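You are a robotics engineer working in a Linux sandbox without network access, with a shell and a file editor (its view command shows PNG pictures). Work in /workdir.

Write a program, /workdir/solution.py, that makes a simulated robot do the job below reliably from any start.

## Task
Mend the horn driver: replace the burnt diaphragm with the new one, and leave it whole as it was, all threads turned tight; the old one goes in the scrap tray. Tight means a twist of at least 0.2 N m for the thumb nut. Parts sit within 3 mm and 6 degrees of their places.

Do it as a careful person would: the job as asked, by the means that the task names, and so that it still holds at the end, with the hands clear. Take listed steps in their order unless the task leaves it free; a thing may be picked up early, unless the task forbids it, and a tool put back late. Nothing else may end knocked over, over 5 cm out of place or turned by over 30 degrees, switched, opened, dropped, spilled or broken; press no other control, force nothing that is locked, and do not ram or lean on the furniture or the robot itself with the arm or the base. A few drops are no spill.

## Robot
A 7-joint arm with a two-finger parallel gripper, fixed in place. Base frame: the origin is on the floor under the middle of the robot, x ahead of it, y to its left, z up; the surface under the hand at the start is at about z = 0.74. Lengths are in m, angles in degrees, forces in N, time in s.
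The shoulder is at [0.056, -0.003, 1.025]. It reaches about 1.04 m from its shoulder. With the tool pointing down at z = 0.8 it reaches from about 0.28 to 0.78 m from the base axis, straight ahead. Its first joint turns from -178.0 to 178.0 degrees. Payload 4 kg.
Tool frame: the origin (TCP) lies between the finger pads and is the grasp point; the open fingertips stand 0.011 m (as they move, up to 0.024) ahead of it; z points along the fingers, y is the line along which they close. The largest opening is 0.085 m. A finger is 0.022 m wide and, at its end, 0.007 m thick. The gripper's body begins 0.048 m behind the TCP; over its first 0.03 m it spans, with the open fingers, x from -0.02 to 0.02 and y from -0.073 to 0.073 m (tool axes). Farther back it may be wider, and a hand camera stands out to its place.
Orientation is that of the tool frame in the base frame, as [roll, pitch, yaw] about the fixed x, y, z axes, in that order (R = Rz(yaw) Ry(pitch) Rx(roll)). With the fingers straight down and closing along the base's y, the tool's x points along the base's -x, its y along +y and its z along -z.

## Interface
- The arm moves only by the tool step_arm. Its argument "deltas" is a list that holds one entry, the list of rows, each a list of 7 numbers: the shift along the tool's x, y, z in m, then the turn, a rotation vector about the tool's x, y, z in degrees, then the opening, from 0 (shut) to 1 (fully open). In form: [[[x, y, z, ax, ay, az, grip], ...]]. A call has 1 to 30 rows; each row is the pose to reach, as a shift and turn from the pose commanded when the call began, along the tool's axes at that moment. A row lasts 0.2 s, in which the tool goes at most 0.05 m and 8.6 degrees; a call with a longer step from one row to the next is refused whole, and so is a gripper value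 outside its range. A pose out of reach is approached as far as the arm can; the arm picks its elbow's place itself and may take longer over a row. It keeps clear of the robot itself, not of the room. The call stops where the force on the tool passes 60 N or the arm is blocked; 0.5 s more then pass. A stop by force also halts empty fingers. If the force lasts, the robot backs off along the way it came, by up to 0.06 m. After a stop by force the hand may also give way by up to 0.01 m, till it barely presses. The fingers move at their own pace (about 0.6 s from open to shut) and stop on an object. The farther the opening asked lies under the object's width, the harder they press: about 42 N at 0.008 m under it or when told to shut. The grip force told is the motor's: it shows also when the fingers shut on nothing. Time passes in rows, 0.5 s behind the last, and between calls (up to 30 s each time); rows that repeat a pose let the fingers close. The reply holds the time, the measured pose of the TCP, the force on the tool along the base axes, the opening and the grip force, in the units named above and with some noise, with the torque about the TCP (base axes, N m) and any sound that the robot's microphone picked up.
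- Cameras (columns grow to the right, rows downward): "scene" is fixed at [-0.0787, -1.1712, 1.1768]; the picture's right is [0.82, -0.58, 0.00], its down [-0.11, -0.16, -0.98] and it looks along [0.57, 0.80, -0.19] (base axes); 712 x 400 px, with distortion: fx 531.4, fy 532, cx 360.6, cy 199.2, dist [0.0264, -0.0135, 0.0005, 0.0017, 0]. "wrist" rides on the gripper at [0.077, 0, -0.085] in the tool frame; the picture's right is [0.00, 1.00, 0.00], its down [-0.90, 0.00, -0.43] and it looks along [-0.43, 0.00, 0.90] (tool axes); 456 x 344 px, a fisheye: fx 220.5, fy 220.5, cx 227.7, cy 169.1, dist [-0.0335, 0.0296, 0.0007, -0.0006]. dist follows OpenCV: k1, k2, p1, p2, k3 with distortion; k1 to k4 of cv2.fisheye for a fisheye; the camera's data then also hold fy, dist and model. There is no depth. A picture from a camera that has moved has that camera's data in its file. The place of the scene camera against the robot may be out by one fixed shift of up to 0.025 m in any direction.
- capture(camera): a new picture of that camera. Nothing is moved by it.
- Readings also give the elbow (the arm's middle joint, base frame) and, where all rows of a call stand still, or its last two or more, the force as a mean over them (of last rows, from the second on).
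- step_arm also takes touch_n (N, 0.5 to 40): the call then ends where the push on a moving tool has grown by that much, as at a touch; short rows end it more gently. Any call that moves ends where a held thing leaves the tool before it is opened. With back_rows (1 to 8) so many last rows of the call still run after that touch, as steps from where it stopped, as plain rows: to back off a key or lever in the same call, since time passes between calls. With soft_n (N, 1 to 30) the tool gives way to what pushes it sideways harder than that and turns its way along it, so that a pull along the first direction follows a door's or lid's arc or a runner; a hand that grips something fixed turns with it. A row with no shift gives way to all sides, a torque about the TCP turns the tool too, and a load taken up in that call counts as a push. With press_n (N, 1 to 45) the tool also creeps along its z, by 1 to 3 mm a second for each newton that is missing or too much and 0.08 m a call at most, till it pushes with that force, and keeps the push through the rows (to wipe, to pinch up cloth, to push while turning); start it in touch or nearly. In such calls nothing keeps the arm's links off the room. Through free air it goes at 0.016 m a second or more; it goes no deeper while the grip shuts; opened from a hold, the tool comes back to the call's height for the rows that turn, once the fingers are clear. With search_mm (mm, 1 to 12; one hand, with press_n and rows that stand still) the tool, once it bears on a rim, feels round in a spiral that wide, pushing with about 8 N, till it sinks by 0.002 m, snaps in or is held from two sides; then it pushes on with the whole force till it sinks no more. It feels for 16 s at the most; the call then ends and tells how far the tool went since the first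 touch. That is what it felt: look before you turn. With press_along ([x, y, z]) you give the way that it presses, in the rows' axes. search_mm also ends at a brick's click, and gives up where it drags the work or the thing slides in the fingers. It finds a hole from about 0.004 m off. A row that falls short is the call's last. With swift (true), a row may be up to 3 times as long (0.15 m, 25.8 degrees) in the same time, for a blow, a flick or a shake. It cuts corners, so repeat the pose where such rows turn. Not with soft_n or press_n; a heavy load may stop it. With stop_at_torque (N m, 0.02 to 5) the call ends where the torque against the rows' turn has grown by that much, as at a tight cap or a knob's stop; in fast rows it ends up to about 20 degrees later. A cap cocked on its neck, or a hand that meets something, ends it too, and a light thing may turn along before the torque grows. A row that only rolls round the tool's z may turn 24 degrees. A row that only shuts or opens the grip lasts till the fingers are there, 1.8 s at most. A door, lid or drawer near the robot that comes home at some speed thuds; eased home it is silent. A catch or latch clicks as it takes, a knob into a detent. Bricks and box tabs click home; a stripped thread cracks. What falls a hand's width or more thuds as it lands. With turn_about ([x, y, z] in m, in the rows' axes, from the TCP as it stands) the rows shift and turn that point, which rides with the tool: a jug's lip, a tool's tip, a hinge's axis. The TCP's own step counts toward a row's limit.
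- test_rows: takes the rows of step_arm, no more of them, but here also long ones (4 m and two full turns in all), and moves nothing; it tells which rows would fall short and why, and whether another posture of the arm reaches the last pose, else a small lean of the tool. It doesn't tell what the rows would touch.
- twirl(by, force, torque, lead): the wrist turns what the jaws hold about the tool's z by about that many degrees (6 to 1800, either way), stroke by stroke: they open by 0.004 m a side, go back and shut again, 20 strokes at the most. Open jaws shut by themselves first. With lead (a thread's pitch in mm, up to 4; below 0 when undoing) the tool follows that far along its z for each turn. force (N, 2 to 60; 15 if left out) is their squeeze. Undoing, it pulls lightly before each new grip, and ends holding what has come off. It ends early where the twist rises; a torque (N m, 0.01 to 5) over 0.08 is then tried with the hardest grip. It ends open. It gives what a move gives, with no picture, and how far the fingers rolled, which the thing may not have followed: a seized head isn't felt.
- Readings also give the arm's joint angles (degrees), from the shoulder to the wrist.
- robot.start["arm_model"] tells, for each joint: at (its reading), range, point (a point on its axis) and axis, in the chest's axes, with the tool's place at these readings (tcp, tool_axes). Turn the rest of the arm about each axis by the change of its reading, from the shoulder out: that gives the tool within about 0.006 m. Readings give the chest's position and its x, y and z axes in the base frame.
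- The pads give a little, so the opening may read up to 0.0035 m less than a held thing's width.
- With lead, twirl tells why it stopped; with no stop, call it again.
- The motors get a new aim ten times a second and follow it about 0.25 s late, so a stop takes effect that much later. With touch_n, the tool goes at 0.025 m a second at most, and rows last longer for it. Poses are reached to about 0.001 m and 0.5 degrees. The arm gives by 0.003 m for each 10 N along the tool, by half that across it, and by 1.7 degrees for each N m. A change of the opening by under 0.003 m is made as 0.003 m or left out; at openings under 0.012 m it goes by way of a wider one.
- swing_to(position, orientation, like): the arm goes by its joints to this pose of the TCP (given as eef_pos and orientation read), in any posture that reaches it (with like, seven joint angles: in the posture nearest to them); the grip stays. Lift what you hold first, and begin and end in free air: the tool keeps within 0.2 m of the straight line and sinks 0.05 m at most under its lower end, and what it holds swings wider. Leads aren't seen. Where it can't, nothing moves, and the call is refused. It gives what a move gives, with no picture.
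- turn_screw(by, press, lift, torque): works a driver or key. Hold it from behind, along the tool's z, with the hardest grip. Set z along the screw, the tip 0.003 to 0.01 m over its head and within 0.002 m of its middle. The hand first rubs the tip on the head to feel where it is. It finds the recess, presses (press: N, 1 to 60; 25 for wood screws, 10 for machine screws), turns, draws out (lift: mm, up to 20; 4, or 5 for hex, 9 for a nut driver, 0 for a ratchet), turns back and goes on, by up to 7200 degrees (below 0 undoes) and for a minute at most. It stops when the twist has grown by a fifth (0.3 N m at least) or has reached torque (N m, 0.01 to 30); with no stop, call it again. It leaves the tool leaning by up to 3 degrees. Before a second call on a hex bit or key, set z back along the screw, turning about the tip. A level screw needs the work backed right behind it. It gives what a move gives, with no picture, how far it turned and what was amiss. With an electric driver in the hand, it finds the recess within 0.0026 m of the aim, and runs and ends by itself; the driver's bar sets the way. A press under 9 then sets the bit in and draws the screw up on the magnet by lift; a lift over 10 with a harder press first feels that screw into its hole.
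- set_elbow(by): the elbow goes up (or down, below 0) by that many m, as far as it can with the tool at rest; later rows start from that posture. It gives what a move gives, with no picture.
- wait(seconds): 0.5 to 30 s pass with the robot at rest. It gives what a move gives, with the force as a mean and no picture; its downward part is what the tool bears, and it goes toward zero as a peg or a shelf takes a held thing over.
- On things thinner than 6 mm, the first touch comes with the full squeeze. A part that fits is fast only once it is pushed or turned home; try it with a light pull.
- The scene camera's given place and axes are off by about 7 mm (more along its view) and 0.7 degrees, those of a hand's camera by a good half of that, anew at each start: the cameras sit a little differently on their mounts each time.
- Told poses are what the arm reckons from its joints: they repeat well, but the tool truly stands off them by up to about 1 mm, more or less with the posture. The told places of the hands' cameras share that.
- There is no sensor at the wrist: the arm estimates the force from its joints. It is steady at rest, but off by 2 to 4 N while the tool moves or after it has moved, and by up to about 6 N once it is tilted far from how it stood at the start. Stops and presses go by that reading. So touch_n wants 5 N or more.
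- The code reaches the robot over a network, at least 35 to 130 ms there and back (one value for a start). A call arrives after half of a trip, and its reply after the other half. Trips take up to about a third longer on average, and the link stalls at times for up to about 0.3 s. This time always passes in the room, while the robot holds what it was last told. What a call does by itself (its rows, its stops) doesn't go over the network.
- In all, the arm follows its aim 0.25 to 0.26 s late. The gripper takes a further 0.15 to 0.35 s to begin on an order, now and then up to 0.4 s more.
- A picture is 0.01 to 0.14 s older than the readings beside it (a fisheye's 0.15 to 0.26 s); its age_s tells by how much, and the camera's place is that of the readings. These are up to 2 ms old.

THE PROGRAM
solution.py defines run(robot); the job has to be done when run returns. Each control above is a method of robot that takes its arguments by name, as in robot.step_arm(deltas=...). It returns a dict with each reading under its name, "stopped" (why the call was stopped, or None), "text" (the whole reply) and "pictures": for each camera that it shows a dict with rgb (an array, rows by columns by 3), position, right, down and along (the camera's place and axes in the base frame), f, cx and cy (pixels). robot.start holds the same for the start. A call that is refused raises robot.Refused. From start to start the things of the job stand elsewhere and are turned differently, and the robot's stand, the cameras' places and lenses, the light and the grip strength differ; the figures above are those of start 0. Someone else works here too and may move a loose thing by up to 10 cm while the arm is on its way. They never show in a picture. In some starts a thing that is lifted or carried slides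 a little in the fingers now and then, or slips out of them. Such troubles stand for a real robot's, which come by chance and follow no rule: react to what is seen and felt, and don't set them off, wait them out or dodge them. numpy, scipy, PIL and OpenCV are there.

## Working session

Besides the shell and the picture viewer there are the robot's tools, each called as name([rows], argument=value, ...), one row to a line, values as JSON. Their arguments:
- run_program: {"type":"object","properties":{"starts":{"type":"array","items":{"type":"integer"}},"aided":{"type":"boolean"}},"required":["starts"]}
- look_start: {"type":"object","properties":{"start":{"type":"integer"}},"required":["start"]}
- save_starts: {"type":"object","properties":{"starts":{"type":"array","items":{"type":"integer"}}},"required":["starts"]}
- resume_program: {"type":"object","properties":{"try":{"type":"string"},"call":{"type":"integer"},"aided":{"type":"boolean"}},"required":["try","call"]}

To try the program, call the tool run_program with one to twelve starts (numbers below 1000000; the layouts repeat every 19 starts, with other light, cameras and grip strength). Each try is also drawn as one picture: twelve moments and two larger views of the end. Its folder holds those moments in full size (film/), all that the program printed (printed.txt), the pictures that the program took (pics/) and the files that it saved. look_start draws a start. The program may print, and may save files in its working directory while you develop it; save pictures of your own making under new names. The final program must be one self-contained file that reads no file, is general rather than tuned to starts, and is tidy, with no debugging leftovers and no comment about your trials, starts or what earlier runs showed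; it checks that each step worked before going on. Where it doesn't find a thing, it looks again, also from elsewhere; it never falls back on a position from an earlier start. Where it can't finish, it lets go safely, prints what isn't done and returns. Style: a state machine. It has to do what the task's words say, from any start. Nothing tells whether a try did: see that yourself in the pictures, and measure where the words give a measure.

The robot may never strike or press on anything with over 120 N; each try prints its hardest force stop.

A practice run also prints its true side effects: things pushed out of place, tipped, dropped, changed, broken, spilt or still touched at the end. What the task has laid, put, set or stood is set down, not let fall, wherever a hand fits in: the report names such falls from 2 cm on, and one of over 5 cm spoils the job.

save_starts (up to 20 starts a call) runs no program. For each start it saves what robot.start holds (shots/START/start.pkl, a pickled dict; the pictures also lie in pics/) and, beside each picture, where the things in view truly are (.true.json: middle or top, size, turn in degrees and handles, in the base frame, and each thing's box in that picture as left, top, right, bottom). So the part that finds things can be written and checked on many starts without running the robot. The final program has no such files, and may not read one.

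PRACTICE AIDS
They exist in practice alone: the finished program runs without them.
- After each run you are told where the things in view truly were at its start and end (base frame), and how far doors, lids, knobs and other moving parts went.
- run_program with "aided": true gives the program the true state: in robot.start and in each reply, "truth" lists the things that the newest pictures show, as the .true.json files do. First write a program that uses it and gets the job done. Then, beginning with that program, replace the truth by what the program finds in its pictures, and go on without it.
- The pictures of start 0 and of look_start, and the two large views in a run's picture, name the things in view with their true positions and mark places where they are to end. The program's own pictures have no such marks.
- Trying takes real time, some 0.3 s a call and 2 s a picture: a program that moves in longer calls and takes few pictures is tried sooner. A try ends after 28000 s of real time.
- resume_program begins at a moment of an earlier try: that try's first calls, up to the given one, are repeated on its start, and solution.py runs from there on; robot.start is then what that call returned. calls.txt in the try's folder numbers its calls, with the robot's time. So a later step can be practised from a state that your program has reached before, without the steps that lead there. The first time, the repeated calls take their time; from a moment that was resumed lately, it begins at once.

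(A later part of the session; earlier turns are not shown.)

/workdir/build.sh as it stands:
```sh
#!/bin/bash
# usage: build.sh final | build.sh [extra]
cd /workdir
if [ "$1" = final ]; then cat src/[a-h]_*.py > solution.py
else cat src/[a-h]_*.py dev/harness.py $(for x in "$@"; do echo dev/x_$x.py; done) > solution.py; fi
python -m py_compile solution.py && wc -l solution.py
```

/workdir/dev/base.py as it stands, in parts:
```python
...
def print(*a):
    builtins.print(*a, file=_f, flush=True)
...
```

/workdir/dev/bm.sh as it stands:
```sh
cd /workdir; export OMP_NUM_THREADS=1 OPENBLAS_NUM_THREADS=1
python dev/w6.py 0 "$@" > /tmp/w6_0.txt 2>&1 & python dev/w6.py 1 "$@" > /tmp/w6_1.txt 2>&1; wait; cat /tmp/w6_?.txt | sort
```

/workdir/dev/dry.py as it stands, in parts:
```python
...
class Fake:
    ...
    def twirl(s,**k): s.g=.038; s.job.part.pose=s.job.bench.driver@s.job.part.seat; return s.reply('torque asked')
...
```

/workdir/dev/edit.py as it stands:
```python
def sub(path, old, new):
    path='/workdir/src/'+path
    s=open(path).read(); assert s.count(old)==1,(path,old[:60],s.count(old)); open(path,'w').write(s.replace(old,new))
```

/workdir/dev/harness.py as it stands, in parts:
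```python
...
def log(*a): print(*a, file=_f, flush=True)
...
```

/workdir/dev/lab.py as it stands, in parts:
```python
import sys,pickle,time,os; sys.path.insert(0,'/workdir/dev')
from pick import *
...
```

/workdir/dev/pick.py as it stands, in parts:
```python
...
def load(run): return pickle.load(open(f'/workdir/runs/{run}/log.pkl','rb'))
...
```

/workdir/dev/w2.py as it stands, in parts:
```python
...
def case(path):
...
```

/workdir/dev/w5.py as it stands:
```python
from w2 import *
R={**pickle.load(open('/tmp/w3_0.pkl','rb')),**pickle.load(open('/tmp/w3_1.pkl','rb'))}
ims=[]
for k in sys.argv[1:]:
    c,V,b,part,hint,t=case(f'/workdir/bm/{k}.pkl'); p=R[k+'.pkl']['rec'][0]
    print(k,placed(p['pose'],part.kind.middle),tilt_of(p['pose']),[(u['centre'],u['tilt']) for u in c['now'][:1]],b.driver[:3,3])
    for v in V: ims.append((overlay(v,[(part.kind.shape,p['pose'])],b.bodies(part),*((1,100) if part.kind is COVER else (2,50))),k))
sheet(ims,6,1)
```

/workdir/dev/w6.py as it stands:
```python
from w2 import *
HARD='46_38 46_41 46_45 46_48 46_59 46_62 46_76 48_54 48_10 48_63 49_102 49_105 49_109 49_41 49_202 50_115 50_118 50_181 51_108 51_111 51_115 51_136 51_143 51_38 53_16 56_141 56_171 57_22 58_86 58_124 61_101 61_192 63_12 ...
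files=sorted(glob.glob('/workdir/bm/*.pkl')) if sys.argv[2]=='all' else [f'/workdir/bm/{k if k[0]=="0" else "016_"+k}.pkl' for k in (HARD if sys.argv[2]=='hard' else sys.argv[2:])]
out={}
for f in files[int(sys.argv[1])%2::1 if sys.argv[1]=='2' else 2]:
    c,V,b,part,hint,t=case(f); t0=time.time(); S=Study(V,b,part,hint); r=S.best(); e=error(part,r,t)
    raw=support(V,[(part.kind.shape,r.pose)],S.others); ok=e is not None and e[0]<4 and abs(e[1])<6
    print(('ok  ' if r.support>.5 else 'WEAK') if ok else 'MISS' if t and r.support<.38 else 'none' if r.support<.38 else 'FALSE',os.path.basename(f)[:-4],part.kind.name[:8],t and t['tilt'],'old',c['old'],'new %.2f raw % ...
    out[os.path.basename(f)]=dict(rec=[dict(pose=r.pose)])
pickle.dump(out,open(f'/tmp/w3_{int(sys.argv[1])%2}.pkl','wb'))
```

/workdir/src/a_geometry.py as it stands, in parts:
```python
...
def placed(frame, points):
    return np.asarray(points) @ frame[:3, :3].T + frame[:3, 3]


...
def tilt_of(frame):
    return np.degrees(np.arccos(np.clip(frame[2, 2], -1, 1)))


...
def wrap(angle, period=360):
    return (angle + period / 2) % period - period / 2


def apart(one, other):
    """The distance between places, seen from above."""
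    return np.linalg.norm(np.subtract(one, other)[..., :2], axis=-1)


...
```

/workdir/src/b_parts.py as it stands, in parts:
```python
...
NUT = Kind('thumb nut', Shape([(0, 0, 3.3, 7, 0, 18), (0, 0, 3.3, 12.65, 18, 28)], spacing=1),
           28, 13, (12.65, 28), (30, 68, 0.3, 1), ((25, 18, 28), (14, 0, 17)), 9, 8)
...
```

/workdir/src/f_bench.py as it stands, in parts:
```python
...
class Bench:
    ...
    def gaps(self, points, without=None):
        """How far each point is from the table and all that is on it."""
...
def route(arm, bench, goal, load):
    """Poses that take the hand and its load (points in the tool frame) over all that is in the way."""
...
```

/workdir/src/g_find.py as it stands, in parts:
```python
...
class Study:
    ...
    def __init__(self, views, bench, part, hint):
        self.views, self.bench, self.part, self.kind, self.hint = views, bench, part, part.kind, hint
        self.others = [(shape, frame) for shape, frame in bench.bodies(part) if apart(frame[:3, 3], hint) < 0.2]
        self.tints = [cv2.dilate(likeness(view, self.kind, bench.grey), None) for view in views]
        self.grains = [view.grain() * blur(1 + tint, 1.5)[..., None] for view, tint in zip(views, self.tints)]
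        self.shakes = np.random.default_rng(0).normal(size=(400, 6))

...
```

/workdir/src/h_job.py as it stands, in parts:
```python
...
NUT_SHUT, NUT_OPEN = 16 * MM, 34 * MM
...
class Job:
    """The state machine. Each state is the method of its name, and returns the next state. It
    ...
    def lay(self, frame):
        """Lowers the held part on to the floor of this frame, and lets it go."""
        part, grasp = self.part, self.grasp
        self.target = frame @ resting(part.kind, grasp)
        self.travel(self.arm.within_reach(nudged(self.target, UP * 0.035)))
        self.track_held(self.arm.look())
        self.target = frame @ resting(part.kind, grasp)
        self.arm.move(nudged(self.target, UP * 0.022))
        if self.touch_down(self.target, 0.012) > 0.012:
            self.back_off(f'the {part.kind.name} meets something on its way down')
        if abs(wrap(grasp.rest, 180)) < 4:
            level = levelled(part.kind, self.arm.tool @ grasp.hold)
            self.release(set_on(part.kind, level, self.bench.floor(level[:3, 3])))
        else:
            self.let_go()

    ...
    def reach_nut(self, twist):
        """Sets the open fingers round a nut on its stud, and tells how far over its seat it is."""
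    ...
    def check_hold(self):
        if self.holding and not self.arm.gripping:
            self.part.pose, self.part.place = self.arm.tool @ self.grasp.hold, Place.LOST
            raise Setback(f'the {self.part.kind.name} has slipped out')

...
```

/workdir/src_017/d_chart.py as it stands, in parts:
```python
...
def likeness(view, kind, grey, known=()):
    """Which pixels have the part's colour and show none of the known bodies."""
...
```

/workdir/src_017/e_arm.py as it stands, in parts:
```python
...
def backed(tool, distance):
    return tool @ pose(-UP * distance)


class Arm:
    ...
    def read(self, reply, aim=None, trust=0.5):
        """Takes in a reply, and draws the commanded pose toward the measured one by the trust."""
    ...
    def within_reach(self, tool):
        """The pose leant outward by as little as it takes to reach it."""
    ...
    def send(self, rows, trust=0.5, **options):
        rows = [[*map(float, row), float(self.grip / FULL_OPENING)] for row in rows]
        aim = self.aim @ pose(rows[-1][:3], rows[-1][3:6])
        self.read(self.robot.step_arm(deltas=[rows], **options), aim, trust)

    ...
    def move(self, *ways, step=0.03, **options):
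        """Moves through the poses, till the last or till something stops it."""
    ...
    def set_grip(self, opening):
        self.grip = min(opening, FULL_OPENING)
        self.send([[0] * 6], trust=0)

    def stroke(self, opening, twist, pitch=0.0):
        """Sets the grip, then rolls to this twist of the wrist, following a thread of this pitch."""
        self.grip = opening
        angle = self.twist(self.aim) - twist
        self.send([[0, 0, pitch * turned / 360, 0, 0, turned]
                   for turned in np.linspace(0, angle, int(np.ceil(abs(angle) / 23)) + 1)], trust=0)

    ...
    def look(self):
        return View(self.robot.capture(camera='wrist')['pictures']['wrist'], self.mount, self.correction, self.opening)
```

View /tmp/m.png

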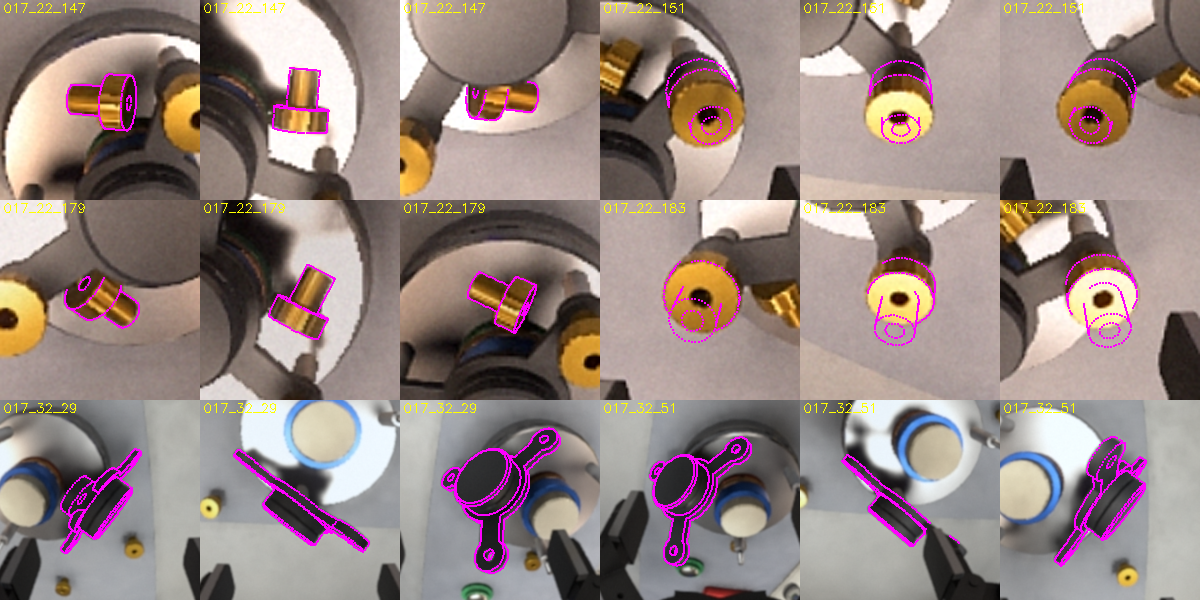

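```bash
cd /workdir && export OMP_NUM_THREADS=1; python - <<'E'
import sys; sys.path.insert(0,'/workdir/dev')
from edit import sub
sub('g_find.py',"        self.tints = [cv2.dilate(likeness(view, self.kind, bench.grey), None) for view in views]\n","""        twins = [(shape, frame) for shape, frame in self.others if shape is self.kind.shape]
        self.tints = [cv2.dilate(likeness(view, self.kind, bench.grey, twins), None) for view in views]
""")
E
bash dev/bm.sh 017_22_147 017_22_151 017_22_179 017_22_183 017_22_168 017_22_172 017_22_200 017_22_204; ls bm | wc -l; (bash dev/bm.sh all > /tmp/bm_all.txt 2>&1 &) ; sleep 1
```

```text
FALSE 017_22_151 thumb nu 72 old 0.37 new 0.40 raw 0.40 [7. 6.] 7s
ok   017_22_147 thumb nu 72 old 0.64 new 0.64 raw 0.64 [ 1. -2.] 11s
ok   017_22_168 thumb nu 0 old 0.24 new 0.67 raw 0.67 [1. 2.] 7s
ok   017_22_172 thumb nu 0 old 0.33 new 0.66 raw 0.66 [2. 2.] 7s
ok   017_22_179 thumb nu 72 old 0.64 new 0.64 raw 0.64 [1. 0.] 10s
ok   017_22_183 thumb nu 72 old 0.38 new 0.60 raw 0.60 [ 1. -2.] 7s
ok   017_22_200 thumb nu 0 old 0.33 new 0.68 raw 0.68 [1. 1.] 7s
ok   017_22_204 thumb nu 0 old 0.32 new 0.67 raw 0.67 [2. 2.] 8s
323
```

```bash
cd /workdir && python - <<'E'
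import sys; sys.path.insert(0,'/workdir/dev')
from edit import sub
sub('h_job.py',"        if abs(wrap(grasp.rest, 180)) < 4:\n","        if abs(wrap(grasp.rest, 180)) < 4 and tilt_of(self.arm.tool) > 165:\n")
sub('h_job.py','''"""Lowers the held part on to the floor of this frame, and lets it go."""''','''"""Lowers the held part on to the floor of this frame, and lets it go. Unless it is let go level
        and from above, it is searched for afterwards."""''')
E
grep -h ">>.*twirl" runs/017_start26/out.txt | cut -c1-400; ls dev/x_*; cat > dev/x_recheck.py <<'E'
_inspect = Job.inspect
def inspect(s):
    def yaws(): return [(t['centre'][:2], t['yaw']) for t in NOW['truth'] if t['name'] == 'thumb nut' and 'centre' in t]
    for nut in s.bench.nuts:
        s.part = nut
        s.reach_nut(0); s.arm.look(); log('  RECHECK before', yaws())
        s.arm.stroke(NUT_OPEN, 0); r = s.robot.twirl(by=720, force=20, torque=0.2, lead=1); log('   ', r['text'][-330:].replace('\n', ' | ')); s.arm.read(r); s.arm.grip = s.arm.opening
        s.arm.set_grip(s.grasp.opening); s.arm.move(s.arm.within_reach(backed(s.arm.aim, 0.03))); s.arm.look(); log('  RECHECK after', yaws())
    return _inspect(s)
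Job.inspect = inspect
E
cat > dev/x_near.py <<'E'
_travel = Job.travel
DROPS = dict(n=0, last=None)
def travel(s, goal, opening=None):
    arm = s.arm
    key = (id(s.part), s.goal)
    if s.holding and s.part.kind is NUT and key != DROPS['last'] and NOW['state'] in ('set_down', 'fit') and apart(goal[:3, 3], arm.aim[:3, 3]) > 0.03:
        DROPS['last'] = key
        if RNG.random() < 0.7 and DROPS['n'] < 4:
            ways = route(arm, s.bench, goal, placed(s.grasp.hold, s.part.kind.skin))
            rs = np.array([apart(w[:3, 3], s.bench.driver[:3, 3]) for w in ways])
            k = int(np.argmin(np.abs(rs - RNG.uniform(0.05, 0.105))[2:-1])) + 2
            grip = arm.grip
            arm.move(*ways[:k])
            arm.grip = s.grasp.width + 0.006
            arm.move(*ways[k:k + 1]); arm.send([[0] * 6] * 3); arm.set_grip(grip)
            DROPS['n'] += 1
            log('  INJECTED DROP', s.part.kind.name, mm(arm.tool[:3, 3]), 'from driver', mm(apart(arm.tool[:3, 3], s.bench.driver[:3, 3])), 'gripping', arm.gripping)
            s.check_hold()
    return _travel(s, goal, opening)
Job.travel = travel
E
sleep 540; wc -l /tmp/w6_?.txt
```

```text
    >> 459 twirl {'fingers rolled': 22.0, 'strokes': 2} the twist at the wrist rose to the torque asked for [4.0, 44.2, -33.7, 81.2, 25.6, 62.5, -46.2]
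    >> 521 twirl {'fingers rolled': 1.0, 'strokes': 2} the twist at the wrist rose to the torque asked for [-15.3, 42.9, -46.6, 91.9, 34.5, 60.5, -30.7]
    >> 610 twirl {'fingers rolled': 2.0, 'strokes': 2} the twist at the wrist rose to the torque asked for [-6.9, 54.0, -45.7, 67.7, 37.2, 72.4, -38.4]
dev/x_drop.py
dev/x_quick.py
  53 /tmp/w6_0.txt
  63 /tmp/w6_1.txt
 116 total
```

```bash
cd /workdir && grep -h "heard" runs/01[3-7]_*/out.txt | grep -o "'heard': '[^']*'" | sort | uniq -c; grep -h ">>.*twirl" runs/01[5-7]_*/out.txt | grep -o "rolled': [-0-9.]*" | awk '{printf "%d ", $2}'; echo; cat >> dev/harness.py <<'E'
_stroke = Arm.stroke
def stroke(s, opening, twist, pitch=0.0):
    _stroke(s, opening, twist, pitch)
    if pitch: NOW.setdefault('tq', []).append(NOW['reply']['torque'][2])
    elif twist == 0 and NOW.get('tq'): log('    stroke torques', NOW['tq'][-7:]); NOW['tq'] = []
Arm.stroke = stroke
E
sleep 560; wc -l /tmp/w6_?.txt
```

```text
     65 'heard': 'thud'
1 2 0 22 2 22 21 31 16 22 2 2 1 8 22 17 1 2 2 11 29 1 2 1 21 0 1 1 22 22 1 1 11 2 15 0 2 11 1 22 21 0 15 1 29 2 22 36 11 0 2 16 21 22 1 2 1 2 1 0 1 16 2 21 2 16 0 1 22 11 1 2 11 2 16 22 22 
   90 /tmp/w6_0.txt
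  104 /tmp/w6_1.txt
  194 total
```

```bash
sleep 420; wc -l /tmp/w6_?.txt
```

```text
  122 /tmp/w6_0.txt
  127 /tmp/w6_1.txt
  249 total
```

```bash
for i in $(seq 57); do pgrep -f w6.py >/dev/null || break; sleep 10; done; cat /tmp/w6_?.txt | cut -c1-5 | sort | uniq -c; cat /tmp/w6_?.txt | grep -v "^ok\|^none" | sort | cut -c1-110
```

```text
     10 FALSE
      3 MISS 
      2 WEAK 
     75 none 
    226 ok   
FALSE 016_71_139 thumb nu None old 0.27 new 0.39 raw 0.39 None 8s
FALSE 017_22_151 thumb nu 72 old 0.37 new 0.40 raw 0.40 [7. 6.] 10s
FALSE 017_22_218 thumb nu None old 0.4 new 0.40 raw 0.40 None 10s
FALSE 017_32_61 back cov None old 0.39 new 0.39 raw 0.39 None 46s
FALSE 017_59_100 felt dam None old 0.32 new 0.39 raw 0.44 None 6s
FALSE 017_59_86 felt dam None old 0.47 new 0.50 raw 0.50 None 8s
FALSE 017_59_93 felt dam None old 0.41 new 0.41 raw 0.41 None 8s
FALSE 017_59_96 felt dam None old 0.39 new 0.44 raw 0.53 None 6s
FALSE 017_60_26 thumb nu 0 old 0.81 new 0.81 raw 0.81 [2. 6.] 9s
FALSE 017_62_127 thumb nu 0 old 0.77 new 0.77 raw 0.77 [2. 7.] 9s
MISS 016_51_108 felt dam 0 old 0.16 new 0.35 raw 0.35 [43. 10.] 8s
MISS 017_60_38 back cov 0 old 0.23 new 0.22 raw 0.22 [ 47. 114.] 45s
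MISS 017_64_96 back cov 0 old 0.16 new 0.16 raw 0.16 [56. 92.] 38s
WEAK 017_32_29 back cov 69 old 0.47 new 0.47 raw 0.47 [ 0. -0.] 46s
WEAK 017_32_51 back cov 69 old 0.47 new 0.47 raw 0.47 [0. 0.] 42s
```

```bash
cd /workdir; export OMP_NUM_THREADS=1; for i in $(seq 30); do pgrep -f w6.py >/dev/null || break; sleep 10; done; grep -n -A14 "INJECTED DROP felt" runs/017_start59/out.txt | cut -c1-140 | head -34; python dev/w5.py 017_59_86 017_59_93 017_59_96 017_59_100 017_60_26 017_62_127
```

```text
167:  INJECTED DROP felt damper [648.8 126.  901.8] from driver 42.7 gripping False
168-  SETBACK the felt damper has slipped out | at [648.8 126.  901.8] [-38.1   0.1   0.1] [7.8, 47.0, -9.1, 62.4, 7.0, 71.1, -54.4] 
169-SEARCH FELT DAMPER (LOST) call 299 t 722 real 1683
170-    p86 study 0.47 err [-174.2  246.6   67.2] tilt 26.6/90 hint [670. 136.] cpu 7
171-    p89 study 0.10 err [-137.9  104.9  -12.1] tilt 0.0/90 hint [646.  20.] cpu 6
172-    p93 study 0.41 err [-173.9  248.2   68.6] tilt 30.2/90 hint [650. 200.] cpu 8
173-    p96 study 0.39 no truth hint [638. 120.] cpu 7
174-    p100 study 0.32 no truth hint [578. 126.] cpu 6
175-    p103 study 0.33 err [-172.4  250.1   69.1] tilt 16.1/90 hint [580. 182.] cpu 9
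176-    p107 study 0.09 no truth hint [462. 234.] cpu 7
177-    p110 study 0.05 no truth hint [462. 276.] cpu 7
178-    p114 study 0.52 err [-0.2 -0.7 -0.1] tilt 93.1/90 hint [802. -80.] cpu 8
179-LOCATE FELT DAMPER (ASTRAY) call 368 t 910 real 2166
180-    grasp w 44.0 open 58.0 rest -93.06757901620334 at [787.1 -90.5 787.1] tw -137 [  8.8 -12. ] cpu 23
181-    p115 fit_lying 0.43 err [ 0.7 -0.1 -0.1] tilt 93.1/90 
017_59_86 [0.62 0.16 0.84] 26.669063169440914 [([0.791, -0.087, 0.77], 90)] [0.62 0.16 0.8 ]
017_59_93 [0.62 0.16 0.84] 23.39722617115453 [([0.791, -0.087, 0.77], 90)] [0.62 0.16 0.8 ]
017_59_96 [0.62 0.15 0.81] 1.7203062292734435e-05 [([0.791, -0.087, 0.77], 90)] [0.62 0.16 0.8 ]
017_59_100 [0.62 0.15 0.81] 6.722620413208828e-06 [([0.791, -0.087, 0.77], 90)] [0.62 0.16 0.8 ]
017_60_26 [0.64 0.23 0.76] 6.472427381642154 [([0.645, 0.234, 0.762], 0)] [0.67 0.12 0.8 ]
017_62_127 [0.63 0.16 0.76] 7.411005767519629 [([0.636, 0.155, 0.762], 0)] [0.65 0.03 0.8 ]
```

View /tmp/m.png

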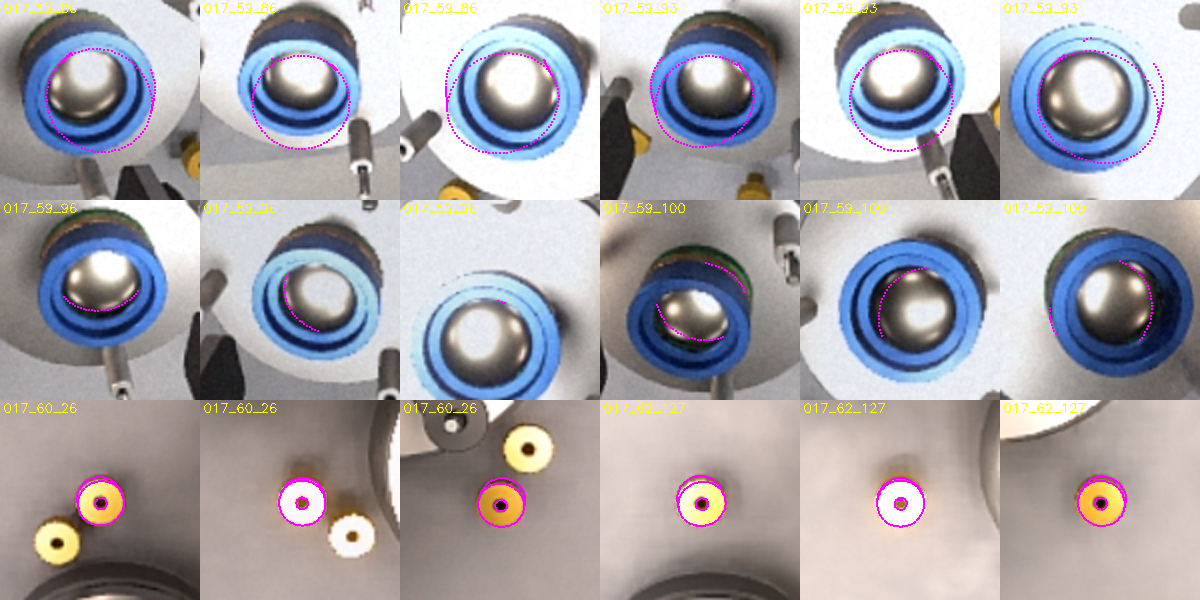

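```bash
cd /workdir; export OMP_NUM_THREADS=1; cat > dev/t3.py <<'E'
from w2 import *
R={**pickle.load(open('/tmp/w3_0.pkl','rb')),**pickle.load(open('/tmp/w3_1.pkl','rb'))}
rows=[]
for l in open('/tmp/w6_0.txt').readlines()+open('/tmp/w6_1.txt').readlines():
    w=l.split(); k=w[1]; s=float(w[w.index('new',3)+1]) 
    if s<.3: continue
    c,V,b,part,hint,t=case(f'/workdir/bm/{k}.pkl'); p=R[k+'.pkl']['rec'][0]['pose']; g=b.gaps(placed(p,part.kind.skin),part)
    rows.append((w[0],k,part.kind.name[:5],s,(g<-.001).mean(),(g<-.0015).mean()))
for r in sorted(rows,key=lambda r:(r[0]=='ok',-r[4])):
    if r[0]!='ok' or r[4]>.01: print('%s %s %s %.2f  %.2f %.2f'%r)
E
python dev/t3.py
```

```text
FALSE 017_59_96 felt  0.44  0.46 0.38
FALSE 017_59_100 felt  0.39  0.37 0.26
none 016_51_160 felt  0.33  0.28 0.21
none 016_46_38 felt  0.30  0.08 0.05
FALSE 017_59_93 felt  0.41  0.08 0.05
FALSE 017_59_86 felt  0.50  0.07 0.06
none 017_59_103 felt  0.37  0.07 0.04
FALSE 017_60_26 thumb 0.81  0.04 0.02
FALSE 017_62_127 thumb 0.77  0.03 0.02
none 016_49_168 felt  0.37  0.02 0.01
none 016_49_112 felt  0.32  0.02 0.01
none 016_51_132 felt  0.35  0.02 0.01
none 016_57_117 back  0.33  0.00 0.00
none 016_50_146 felt  0.31  0.00 0.00
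MISS 016_51_108 felt  0.35  0.00 0.00
none 016_63_53 cork  0.30  0.00 0.00
FALSE 016_71_139 thumb 0.39  0.00 0.00
none 016_71_24 thumb 0.30  0.00 0.00
none 017_22_197 thumb 0.30  0.00 0.00
FALSE 017_22_218 thumb 0.40  0.00 0.00
none 017_32_46 back  0.31  0.00 0.00
FALSE 017_32_61 back  0.39  0.00 0.00
none 016_51_76 felt  0.30  0.00 0.00
FALSE 017_22_151 thumb 0.40  0.00 0.00
none 017_22_165 thumb 0.34  0.00 0.00
none 017_22_193 thumb 0.30  0.00 0.00
WEAK 017_32_29 back  0.47  0.00 0.00
none 017_32_43 back  0.35  0.00 0.00
WEAK 017_32_51 back  0.47  0.00 0.00
ok 017_30_60 cork  0.81  0.25 0.18
ok 016_58_86 cork  0.82  0.25 0.25
ok 017_30_43 felt  0.69  0.14 0.12
ok 015_44_72 felt  0.69  0.12 0.05
ok 017_22_41 felt  0.81  0.12 0.12
ok 017_59_122 felt  0.51  0.10 0.06
ok 017_30_114 felt  0.70  0.09 0.05
ok 017_32_130 back  0.57  0.01 0.01
ok 016_56_64 burnt 0.59  0.01 0.00
```

```bash
cd /workdir; ./build.sh near recheck
```

```text
1943 solution.py
```

run_program(starts=[112,113,114,115,116,117,118,119,120,121,122,123], aided=true)

```text
start 112: the program ran to its end; ended at 1616 s after 644 calls; force stops 0; side effects: none; picture: runs/019_start112/film.png
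truly, at the start (base frame, m): driver magnet middle [0.59, 0.052, 0.803], turned -92.0 degrees; new diaphragm middle [0.5, -0.143, 0.759], turned 80.0 degrees; cork gasket middle [0.59, 0.052, 0.817], turned -92.0 degrees; clamp ring middle [0.59, 0.052, 0.829], turned -92.0 degrees; back cover middle [0.606, 0.052, 0.851], turned -92.0 degrees; thumb nut middle [0.65, 0.05, 0.859], turned -92.0 degrees; thumb nut middle [0.562, 0.105, 0.859], turned -92.0 degrees; thumb nut middle [0.559, 0.001, 0.859], turned -92.0 degrees; burnt diaphragm middle [0.59, 0.052, 0.816], turned -92.0 degrees; scrap tray top [0.715, -0.33, 0.752], turned -90.0 degrees; grey bench mat middle [0.665, -0.01, 0.744], turned -90.0 degrees
truly, at the end (base frame, m): driver magnet middle [0.59, 0.052, 0.803], turned -92.0 degrees; new diaphragm middle [0.59, 0.053, 0.816], turned 77.0 degrees; cork gasket middle [0.59, 0.053, 0.817], turned -122.0 degrees; clamp ring middle [0.589, 0.053, 0.829], turned -91.0 degrees; back cover middle [0.605, 0.052, 0.851], turned -92.0 degrees; thumb nut middle [0.65, 0.051, 0.859], turned 144.0 degrees; thumb nut middle [0.561, 0.105, 0.859], turned -101.0 degrees; thumb nut middle [0.558, 0.001, 0.859], turned 7.0 degrees; burnt diaphragm middle [0.71, -0.329, 0.764], turned 121.0 degrees; scrap tray top [0.715, -0.33, 0.752], turned -90.0 degrees; grey bench mat middle [0.665, -0.01, 0.744], turned -90.0 degrees
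The driver is mended.

start 113: the program ran to its end; ended at 744 s after 234 calls; force stops 0; side effects: none; picture: runs/019_start113/film.png
truly, at the start (base frame, m): driver magnet middle [0.622, 0.147, 0.803], turned -129.0 degrees; new diaphragm middle [0.474, -0.125, 0.76], turned 120.0 degrees; cork gasket middle [0.622, 0.147, 0.817], turned -129.0 degrees; clamp ring middle [0.622, 0.147, 0.829], turned -129.0 degrees; back cover middle [0.634, 0.138, 0.851], turned -129.0 degrees; thumb nut middle [0.669, 0.11, 0.859], turned -129.0 degrees; thumb nut middle [0.632, 0.207, 0.859], turned -129.0 degrees; thumb nut middle [0.566, 0.126, 0.859], turned -129.0 degrees; burnt diaphragm middle [0.622, 0.147, 0.816], turned -129.0 degrees; scrap tray top [0.653, -0.255, 0.752], turned -89.0 degrees; scrap tray middle [0.653, -0.255, 0.76], turned -89.0 degrees; grey bench mat middle [0.598, 0.064, 0.744], turned -89.0 degrees
truly, at the end (base frame, m): driver magnet middle [0.622, 0.147, 0.803], turned -129.0 degrees; new diaphragm middle [0.474, -0.125, 0.76], turned 120.0 degrees; cork gasket middle [0.622, 0.147, 0.817], turned -129.0 degrees; clamp ring middle [0.622, 0.147, 0.829], turned -129.0 degrees; back cover middle [0.634, 0.138, 0.851], turned -129.0 degrees; thumb nut middle [0.669, 0.109, 0.859], turned -129.0 degrees; thumb nut middle [0.566, 0.125, 0.859], turned -129.0 degrees; burnt diaphragm middle [0.622, 0.147, 0.816], turned -129.0 degrees; scrap tray top [0.653, -0.255, 0.752], turned -89.0 degrees; grey bench mat middle [0.598, 0.064, 0.744], turned -89.0 degrees; scrap tray middle [0.653, -0.255, 0.76], turned -89.0 degrees; yellow duster middle [0.882, 0.319, 0.758], its own corners [[0.931, 0.43, 0.744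], [0.894, 0.338, 0.741], [0.824, 0.202, 0.741], [0.779, 0.248, 0.742]], 20% lying open
The driver is not mended: the thumb nut is not to be found.
Not done: the thumb nut on the bench.
Not done: the thumb nut on the bench.
Not done: the thumb nut on the bench.
Not done: the back cover on the bench.
Not done: the felt damper on the bench.
Not done: the clamp ring on the bench.
Not done: the cork gasket on the bench.
Not done: the burnt diaphragm in the scrap tray.
Not done: the new diaphragm in its seat.
Not done: the cork gasket in its seat.
Not done: the clamp ring in its seat.
Not done: the felt damper in its seat.
Not done: the back cover in its seat.
Not done: the thumb nut in its seat.
Not done: the thumb nut in its seat.
Not done: the thumb nut in its seat.

start 114: the program ran to its end; ended at 1610 s after 635 calls; force stops 0; side effects: none; picture: runs/019_start114/film.png
truly, at the start (base frame, m): driver magnet middle [0.607, 0.003, 0.803], turned -118.0 degrees; new diaphragm middle [0.53, -0.19, 0.76], turned -107.0 degrees; cork gasket middle [0.607, 0.003, 0.817], turned -118.0 degrees; clamp ring middle [0.607, 0.003, 0.829], turned -118.0 degrees; back cover middle [0.621, -0.004, 0.851], turned -118.0 degrees; thumb nut middle [0.66, -0.025, 0.859], turned -118.0 degrees; thumb nut middle [0.605, 0.063, 0.859], turned -118.0 degrees; thumb nut middle [0.556, -0.029, 0.859], turned -118.0 degrees; burnt diaphragm middle [0.607, 0.003, 0.816], turned -118.0 degrees; scrap tray top [0.715, -0.33, 0.752], turned -90.0 degrees; grey bench mat middle [0.665, -0.01, 0.744], turned -90.0 degrees
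truly, at the end (base frame, m): driver magnet middle [0.607, 0.003, 0.803], turned -118.0 degrees; new diaphragm middle [0.608, 0.002, 0.816], turned -107.0 degrees; clamp ring middle [0.608, 0.003, 0.829], turned -123.0 degrees; back cover middle [0.62, -0.005, 0.851], turned -118.0 degrees; thumb nut middle [0.66, -0.026, 0.859], turned -16.0 degrees; thumb nut middle [0.605, 0.063, 0.859], turned -54.0 degrees; thumb nut middle [0.556, -0.029, 0.859], turned -21.0 degrees; burnt diaphragm middle [0.705, -0.323, 0.764], turned 121.0 degrees; scrap tray top [0.715, -0.33, 0.752], turned -90.0 degrees; grey bench mat middle [0.665, -0.01, 0.744], turned -90.0 degrees; scrap tray middle [0.715, -0.33, 0.76], turned -90.0 degrees
The driver is mended.

start 115: the program ran to its end; ended at 1582 s after 637 calls; force stops 0; side effects: none; picture: runs/019_start115/film.png
truly, at the start (base frame, m): driver magnet middle [0.575, -0.025, 0.803], turned -105.0 degrees; new diaphragm middle [0.54, -0.18, 0.76], turned -90.0 degrees; cork gasket middle [0.575, -0.025, 0.817], turned -105.0 degrees; clamp ring middle [0.575, -0.025, 0.829], turned -105.0 degrees; back cover middle [0.589, -0.029, 0.851], turned -105.0 degrees; thumb nut middle [0.633, -0.04, 0.859], turned -105.0 degrees; thumb nut middle [0.559, 0.033, 0.859], turned -105.0 degrees; thumb nut middle [0.532, -0.067, 0.859], turned -105.0 degrees; burnt diaphragm middle [0.575, -0.025, 0.816], turned -105.0 degrees; scrap tray top [0.665, -0.33, 0.752], turned -90.0 degrees; grey bench mat middle [0.615, -0.01, 0.744], turned -90.0 degrees
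truly, at the end (base frame, m): driver magnet middle [0.577, -0.026, 0.803], turned -105.0 degrees; new diaphragm middle [0.577, -0.026, 0.816], turned -104.0 degrees; cork gasket middle [0.578, -0.027, 0.817], turned -104.0 degrees; back cover middle [0.592, -0.03, 0.851], turned -105.0 degrees; thumb nut middle [0.635, -0.041, 0.859], turned -53.0 degrees; thumb nut middle [0.561, 0.032, 0.859], turned 174.0 degrees; thumb nut middle [0.534, -0.068, 0.859], turned -9.0 degrees; burnt diaphragm middle [0.67, -0.332, 0.764], turned -151.0 degrees; scrap tray top [0.666, -0.331, 0.752], turned -90.0 degrees; grey bench mat middle [0.616, -0.011, 0.744], turned -90.0 degrees; scrap tray middle [0.666, -0.331, 0.76], turned -90.0 degrees; driver leaflet middle [0.88, -0.33, 0.873], turned -90.0 degrees
The driver is mended.

start 116: the program ran to its end; ended at 1440 s after 585 calls; force stops 0; side effects: none; picture: runs/019_start116/film.png
truly, at the start (base frame, m): driver magnet middle [0.621, 0.158, 0.803], turned -129.0 degrees; new diaphragm middle [0.559, -0.053, 0.76], turned 69.0 degrees; cork gasket middle [0.621, 0.158, 0.817], turned -129.0 degrees; clamp ring middle [0.621, 0.158, 0.829], turned -129.0 degrees; back cover middle [0.633, 0.149, 0.851], turned -129.0 degrees; thumb nut middle [0.668, 0.121, 0.859], turned -129.0 degrees; thumb nut middle [0.63, 0.218, 0.859], turned -129.0 degrees; thumb nut middle [0.565, 0.136, 0.859], turned -129.0 degrees; burnt diaphragm middle [0.621, 0.158, 0.816], turned -129.0 degrees; scrap tray top [0.697, -0.202, 0.752], turned -90.0 degrees
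truly, at the end (base frame, m): driver magnet middle [0.622, 0.16, 0.803], turned -128.0 degrees; new diaphragm middle [0.623, 0.16, 0.816], turned 55.0 degrees; cork gasket middle [0.623, 0.16, 0.817], turned -128.0 degrees; clamp ring middle [0.623, 0.161, 0.829], turned -129.0 degrees; back cover middle [0.635, 0.151, 0.851], turned -128.0 degrees; thumb nut middle [0.669, 0.122, 0.859], turned -58.0 degrees; thumb nut middle [0.631, 0.219, 0.859], turned -37.0 degrees; thumb nut middle [0.566, 0.138, 0.859], turned -64.0 degrees; burnt diaphragm middle [0.698, -0.2, 0.764], turned 60.0 degrees; scrap tray top [0.698, -0.201, 0.752], turned -90.0 degrees; grey bench mat middle [0.646, 0.118, 0.744], turned -90.0 degrees; scrap tray middle [0.698, -0.201, 0.76], turned -90.0 degrees; yellow duster middle [0.932, 0.369, 0.758], its own corners [[0.981, 0.48, 0.744], [0.944, 0.388, 0.741], [0.874, 0.252, 0.741], [0.829, 0.298, 0.742]], 20% lying open
The driver is mended.

start 117: the program ran to its end; ended at 1604 s after 606 calls; force stops 0; side effects: none; picture: runs/019_start117/film.png
truly, at the start (base frame, m): driver magnet middle [0.671, 0.122, 0.803], turned -99.0 degrees; new diaphragm middle [0.561, -0.117, 0.76], turned -130.0 degrees; cork gasket middle [0.671, 0.122, 0.817], turned -99.0 degrees; clamp ring middle [0.671, 0.122, 0.829], turned -99.0 degrees; back cover middle [0.686, 0.12, 0.851], turned -99.0 degrees; thumb nut middle [0.73, 0.112, 0.859], turned -99.0 degrees; thumb nut middle [0.65, 0.178, 0.859], turned -99.0 degrees; thumb nut middle [0.633, 0.075, 0.859], turned -99.0 degrees; burnt diaphragm middle [0.671, 0.122, 0.816], turned -99.0 degrees; scrap tray top [0.665, -0.28, 0.752], turned -90.0 degrees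; scrap tray middle [0.665, -0.28, 0.76], turned -90.0 degrees
truly, at the end (base frame, m): driver magnet middle [0.671, 0.122, 0.803], turned -99.0 degrees; new diaphragm middle [0.672, 0.121, 0.816], turned -146.0 degrees; cork gasket middle [0.672, 0.121, 0.817], turned -83.0 degrees; clamp ring middle [0.672, 0.121, 0.829], turned -99.0 degrees; back cover middle [0.686, 0.119, 0.851], turned -99.0 degrees; thumb nut middle [0.731, 0.112, 0.859], turned 169.0 degrees; thumb nut middle [0.65, 0.178, 0.859], turned -120.0 degrees; thumb nut middle [0.634, 0.075, 0.859], turned -85.0 degrees; burnt diaphragm middle [0.672, -0.287, 0.764], turned 155.0 degrees; scrap tray top [0.665, -0.28, 0.752], turned -90.0 degrees; grey bench mat middle [0.615, 0.04, 0.744], turned -90.0 degrees; yellow duster middle [0.882, 0.319, 0.758], its own corners [[0.931, 0.43, 0.744], [0.894, 0.338, 0.741], [0.824, 0.202, 0.741], [0.779, 0.248, 0.742]], 20% lying open
The driver is mended.

start 118: the program ran to its end; ended at 1388 s after 550 calls; force stops 0; side effects: none; picture: runs/019_start118/film.png
truly, at the start (base frame, m): driver magnet middle [0.666, 0.19, 0.803], turned -145.0 degrees; new diaphragm middle [0.559, -0.099, 0.76], turned 132.0 degrees; cork gasket middle [0.666, 0.19, 0.817], turned -145.0 degrees; clamp ring middle [0.666, 0.19, 0.829], turned -145.0 degrees; back cover middle [0.675, 0.177, 0.851], turned -145.0 degrees; thumb nut middle [0.701, 0.141, 0.859], turned -145.0 degrees; thumb nut middle [0.691, 0.244, 0.859], turned -145.0 degrees; thumb nut middle [0.606, 0.184, 0.859], turned -145.0 degrees; burnt diaphragm middle [0.666, 0.19, 0.816], turned -145.0 degrees; scrap tray top [0.752, -0.27, 0.752], turned -90.0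 degrees
truly, at the end (base frame, m): driver magnet middle [0.667, 0.19, 0.803], turned -145.0 degrees; new diaphragm middle [0.668, 0.189, 0.816], turned 162.0 degrees; cork gasket middle [0.668, 0.189, 0.817], turned -146.0 degrees; clamp ring middle [0.667, 0.189, 0.829], turned -145.0 degrees; back cover middle [0.677, 0.177, 0.851], turned -145.0 degrees; thumb nut middle [0.702, 0.14, 0.859], turned -58.0 degrees; thumb nut middle [0.692, 0.244, 0.859], turned 158.0 degrees; thumb nut middle [0.607, 0.184, 0.859], turned -33.0 degrees; burnt diaphragm middle [0.75, -0.272, 0.764], turned 120.0 degrees; scrap tray top [0.752, -0.27, 0.752], turned -90.0 degrees; grey bench mat middle [0.702, 0.05, 0.744], turned -90.0 degrees; yellow duster middle [0.982, 0.319, 0.758], its own corners [[1.031, 0.43, 0.744], [0.994, 0.338, 0.741], [0.924, 0.202, 0.741], [0.879, 0.248, 0.742]], 20% lying open
The driver is mended.

start 119: the program ran to its end; ended at 1521 s after 588 calls; force stops 0; side effects: none; picture: runs/019_start119/film.png
truly, at the start (base frame, m): driver magnet middle [0.646, 0.035, 0.803], turned -61.0 degrees; new diaphragm middle [0.462, -0.146, 0.76], turned 156.0 degrees; cork gasket middle [0.646, 0.035, 0.817], turned -61.0 degrees; clamp ring middle [0.646, 0.035, 0.829], turned -61.0 degrees; back cover middle [0.659, 0.042, 0.851], turned -61.0 degrees; thumb nut middle [0.698, 0.064, 0.859], turned -61.0 degrees; thumb nut middle [0.594, 0.066, 0.859], turned -61.0 degrees; thumb nut middle [0.644, -0.025, 0.859], turned -61.0 degrees; burnt diaphragm middle [0.646, 0.035, 0.816], turned -61.0 degrees; scrap tray top [0.665, -0.28, 0.752], turned -90.0 degrees; grey bench mat middle [0.615, 0.04, 0.744], turned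 -90.0 degrees
truly, at the end (base frame, m): driver magnet middle [0.647, 0.036, 0.803], turned -61.0 degrees; new diaphragm middle [0.648, 0.036, 0.816], turned 151.0 degrees; cork gasket middle [0.648, 0.036, 0.817], turned -59.0 degrees; clamp ring middle [0.649, 0.036, 0.829], turned -61.0 degrees; back cover middle [0.661, 0.043, 0.851], turned -61.0 degrees; thumb nut middle [0.7, 0.065, 0.859], turned -14.0 degrees; thumb nut middle [0.596, 0.067, 0.859], turned -68.0 degrees; thumb nut middle [0.646, -0.024, 0.859], turned 28.0 degrees; burnt diaphragm middle [0.658, -0.279, 0.764], turned 0.0 degrees; scrap tray top [0.666, -0.28, 0.752], turned -90.0 degrees; grey bench mat middle [0.616, 0.04, 0.744], turned -90.0 degrees; scrap tray middle [0.666, -0.28, 0.76], turned -90.0 degrees; driver leaflet middle [0.88, -0.28, 0.873], turned -90.0 degrees; yellow duster middle [0.882, 0.319, 0.758], its own corners [[0.931, 0.43, 0.744], [0.894, 0.338, 0.741], [0.824, 0.202, 0.741], [0.779, 0.248, 0.742]], 20% lying open
The driver is mended.

start 120: the program ran to its end; ended at 1378 s after 550 calls; force stops 0; side effects: none; picture: runs/019_start120/film.png
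truly, at the start (base frame, m): driver magnet middle [0.635, 0.072, 0.803], turned -105.0 degrees; new diaphragm middle [0.448, -0.112, 0.759], turned -132.0 degrees; cork gasket middle [0.635, 0.072, 0.817], turned -105.0 degrees; clamp ring middle [0.635, 0.072, 0.829], turned -105.0 degrees; back cover middle [0.65, 0.068, 0.851], turned -105.0 degrees; thumb nut middle [0.693, 0.056, 0.859], turned -105.0 degrees; thumb nut middle [0.62, 0.13, 0.859], turned -105.0 degrees; thumb nut middle [0.593, 0.029, 0.859], turned -105.0 degrees; burnt diaphragm middle [0.635, 0.072, 0.816], turned -105.0 degrees; scrap tray top [0.665, -0.28, 0.752], turned -90.0 degrees
truly, at the end (base frame, m): driver magnet middle [0.636, 0.071, 0.803], turned -105.0 degrees; new diaphragm middle [0.636, 0.071, 0.816], turned -145.0 degrees; cork gasket middle [0.636, 0.072, 0.817], turned -104.0 degrees; clamp ring middle [0.636, 0.071, 0.829], turned -105.0 degrees; back cover middle [0.651, 0.067, 0.851], turned -105.0 degrees; thumb nut middle [0.694, 0.055, 0.859], turned -113.0 degrees; thumb nut middle [0.621, 0.129, 0.859], turned -107.0 degrees; thumb nut middle [0.593, 0.029, 0.859], turned -89.0 degrees; burnt diaphragm middle [0.652, -0.28, 0.764], turned -59.0 degrees; scrap tray top [0.665, -0.28, 0.752], turned -90.0 degrees; grey bench mat middle [0.615, 0.04, 0.744], turned -90.0 degrees; yellow duster middle [0.882, 0.319, 0.758], its own corners [[0.931, 0.43, 0.744], [0.894, 0.338, 0.741], [0.824, 0.202, 0.741], [0.779, 0.248, 0.742]], 20% lying open; scrap tray middle [0.665, -0.28, 0.76], turned -90.0 degrees; driver leaflet middle [0.88, -0.28, 0.873], turned -90.0 degrees
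The driver is mended.

start 121: the program ran to its end; ended at 1178 s after 502 calls; force stops 0; side effects: none; picture: runs/019_start121/film.png
truly, at the start (base frame, m): driver magnet middle [0.572, 0.149, 0.803], turned -101.0 degrees; new diaphragm middle [0.503, -0.121, 0.76], turned 43.0 degrees; cork gasket middle [0.572, 0.149, 0.817], turned -101.0 degrees; clamp ring middle [0.572, 0.149, 0.829], turned -101.0 degrees; back cover middle [0.587, 0.146, 0.851], turned -101.0 degrees; thumb nut middle [0.631, 0.138, 0.859], turned -101.0 degrees; thumb nut middle [0.553, 0.206, 0.859], turned -101.0 degrees; thumb nut middle [0.533, 0.104, 0.859], turned -101.0 degrees; burnt diaphragm middle [0.572, 0.149, 0.816], turned -101.0 degrees; scrap tray top [0.707, -0.253, 0.752], turned -88.0 degrees
truly, at the end (base frame, m): driver magnet middle [0.572, 0.149, 0.803], turned -101.0 degrees; new diaphragm middle [0.573, 0.149, 0.816], turned 58.0 degrees; cork gasket middle [0.573, 0.149, 0.817], turned -100.0 degrees; clamp ring middle [0.572, 0.15, 0.829], turned -115.0 degrees; back cover middle [0.587, 0.147, 0.851], turned -101.0 degrees; thumb nut middle [0.679, 0.069, 0.762], turned -79.0 degrees; thumb nut middle [0.554, 0.21, 0.867], turned -7.0 degrees; thumb nut middle [0.534, 0.049, 0.762], turned -6.0 degrees; burnt diaphragm middle [0.703, -0.251, 0.764], turned -58.0 degrees; scrap tray top [0.707, -0.253, 0.752], turned -88.0 degrees; grey bench mat middle [0.648, 0.066, 0.744], turned -88.0 degrees; yellow duster middle [0.932, 0.319, 0.758], its own corners [[0.981, 0.43, 0.744], [0.944, 0.338, 0.741], [0.874, 0.202, 0.741], [0.829, 0.248, 0.742]], 20% lying open
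The driver is not mended: the thumb nut is not where it was.
Not done: the thumb nut in its seat.
Not done: the thumb nut in its seat.
Not done: the thumb nut in its seat.

start 122: the program ran to its end; ended at 1486 s after 584 calls; force stops 0; side effects: hd nut1 was dropped, not set down; hd nut0 was dropped, not set down; hd nut2 was dropped, not set down; picture: runs/019_start122/film.png
truly, at the start (base frame, m): driver magnet middle [0.5, 0.239, 0.803], turned -49.0 degrees; new diaphragm middle [0.461, -0.006, 0.76], turned -10.0 degrees; cork gasket middle [0.5, 0.239, 0.817], turned -49.0 degrees; clamp ring middle [0.5, 0.239, 0.829], turned -49.0 degrees; back cover middle [0.511, 0.249, 0.851], turned -49.0 degrees; thumb nut middle [0.545, 0.278, 0.859], turned -49.0 degrees; thumb nut middle [0.443, 0.259, 0.859], turned -49.0 degrees; thumb nut middle [0.511, 0.18, 0.859], turned -49.0 degrees; burnt diaphragm middle [0.5, 0.239, 0.816], turned -49.0 degrees; scrap tray top [0.651, -0.171, 0.752], turned -87.0 degrees; grey bench mat middle [0.582, 0.146, 0.744], turned -87.0 degrees
truly, at the end (base frame, m): driver magnet middle [0.499, 0.239, 0.803], turned -50.0 degrees; new diaphragm middle [0.499, 0.238, 0.816], turned -10.0 degrees; cork gasket middle [0.499, 0.238, 0.817], turned -49.0 degrees; clamp ring middle [0.499, 0.238, 0.829], turned -49.0 degrees; back cover middle [0.511, 0.248, 0.851], turned -50.0 degrees; thumb nut middle [0.545, 0.278, 0.859], turned -113.0 degrees; thumb nut middle [0.443, 0.259, 0.859], turned -22.0 degrees; thumb nut middle [0.51, 0.18, 0.859], turned 161.0 degrees; burnt diaphragm middle [0.639, -0.172, 0.764], turned 4.0 degrees; scrap tray top [0.651, -0.171, 0.752], turned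 -87.0 degrees; grey bench mat middle [0.582, 0.146, 0.744], turned -87.0 degrees
The driver is mended.

start 123: the program ran to its end; ended at 1549 s after 588 calls; force stops 0; side effects: none; picture: runs/019_start123/film.png
truly, at the start (base frame, m): driver magnet middle [0.624, 0.123, 0.803], turned -113.0 degrees; new diaphragm middle [0.533, -0.045, 0.76], turned 135.0 degrees; cork gasket middle [0.624, 0.123, 0.817], turned -113.0 degrees; clamp ring middle [0.624, 0.123, 0.829], turned -113.0 degrees; back cover middle [0.638, 0.117, 0.851], turned -113.0 degrees; thumb nut middle [0.679, 0.099, 0.859], turned -113.0 degrees; thumb nut middle [0.617, 0.182, 0.859], turned -113.0 degrees; thumb nut middle [0.576, 0.087, 0.859], turned -113.0 degrees; burnt diaphragm middle [0.624, 0.123, 0.816], turned -113.0 degrees; scrap tray top [0.655, -0.225, 0.752], turned -87.0 degrees; scrap tray middle [0.655, -0.225, 0.76], turned -87.0 degrees
truly, at the end (base frame, m): driver magnet middle [0.624, 0.122, 0.803], turned -113.0 degrees; new diaphragm middle [0.624, 0.121, 0.816], turned 106.0 degrees; cork gasket middle [0.625, 0.121, 0.817], turned -113.0 degrees; clamp ring middle [0.625, 0.12, 0.829], turned -112.0 degrees; back cover middle [0.637, 0.115, 0.851], turned -113.0 degrees; thumb nut middle [0.679, 0.098, 0.859], turned -10.0 degrees; thumb nut middle [0.617, 0.181, 0.859], turned 29.0 degrees; thumb nut middle [0.576, 0.086, 0.859], turned -86.0 degrees; burnt diaphragm middle [0.657, -0.228, 0.764], turned 33.0 degrees; scrap tray top [0.655, -0.226, 0.752], turned -87.0 degrees; grey bench mat middle [0.588, 0.091, 0.744], turned -87.0 degrees; scrap tray middle [0.655, -0.226, 0.76], turned -87.0 degrees; driver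 leaflet middle [0.88, -0.18, 0.873], turned -90.0 degrees; yellow duster middle [0.882, 0.419, 0.758], its own corners [[0.931, 0.53, 0.744], [0.894, 0.438, 0.741], [0.824, 0.302, 0.741], [0.779, 0.348, 0.742]], 20% lying open
The driver is mended.
```

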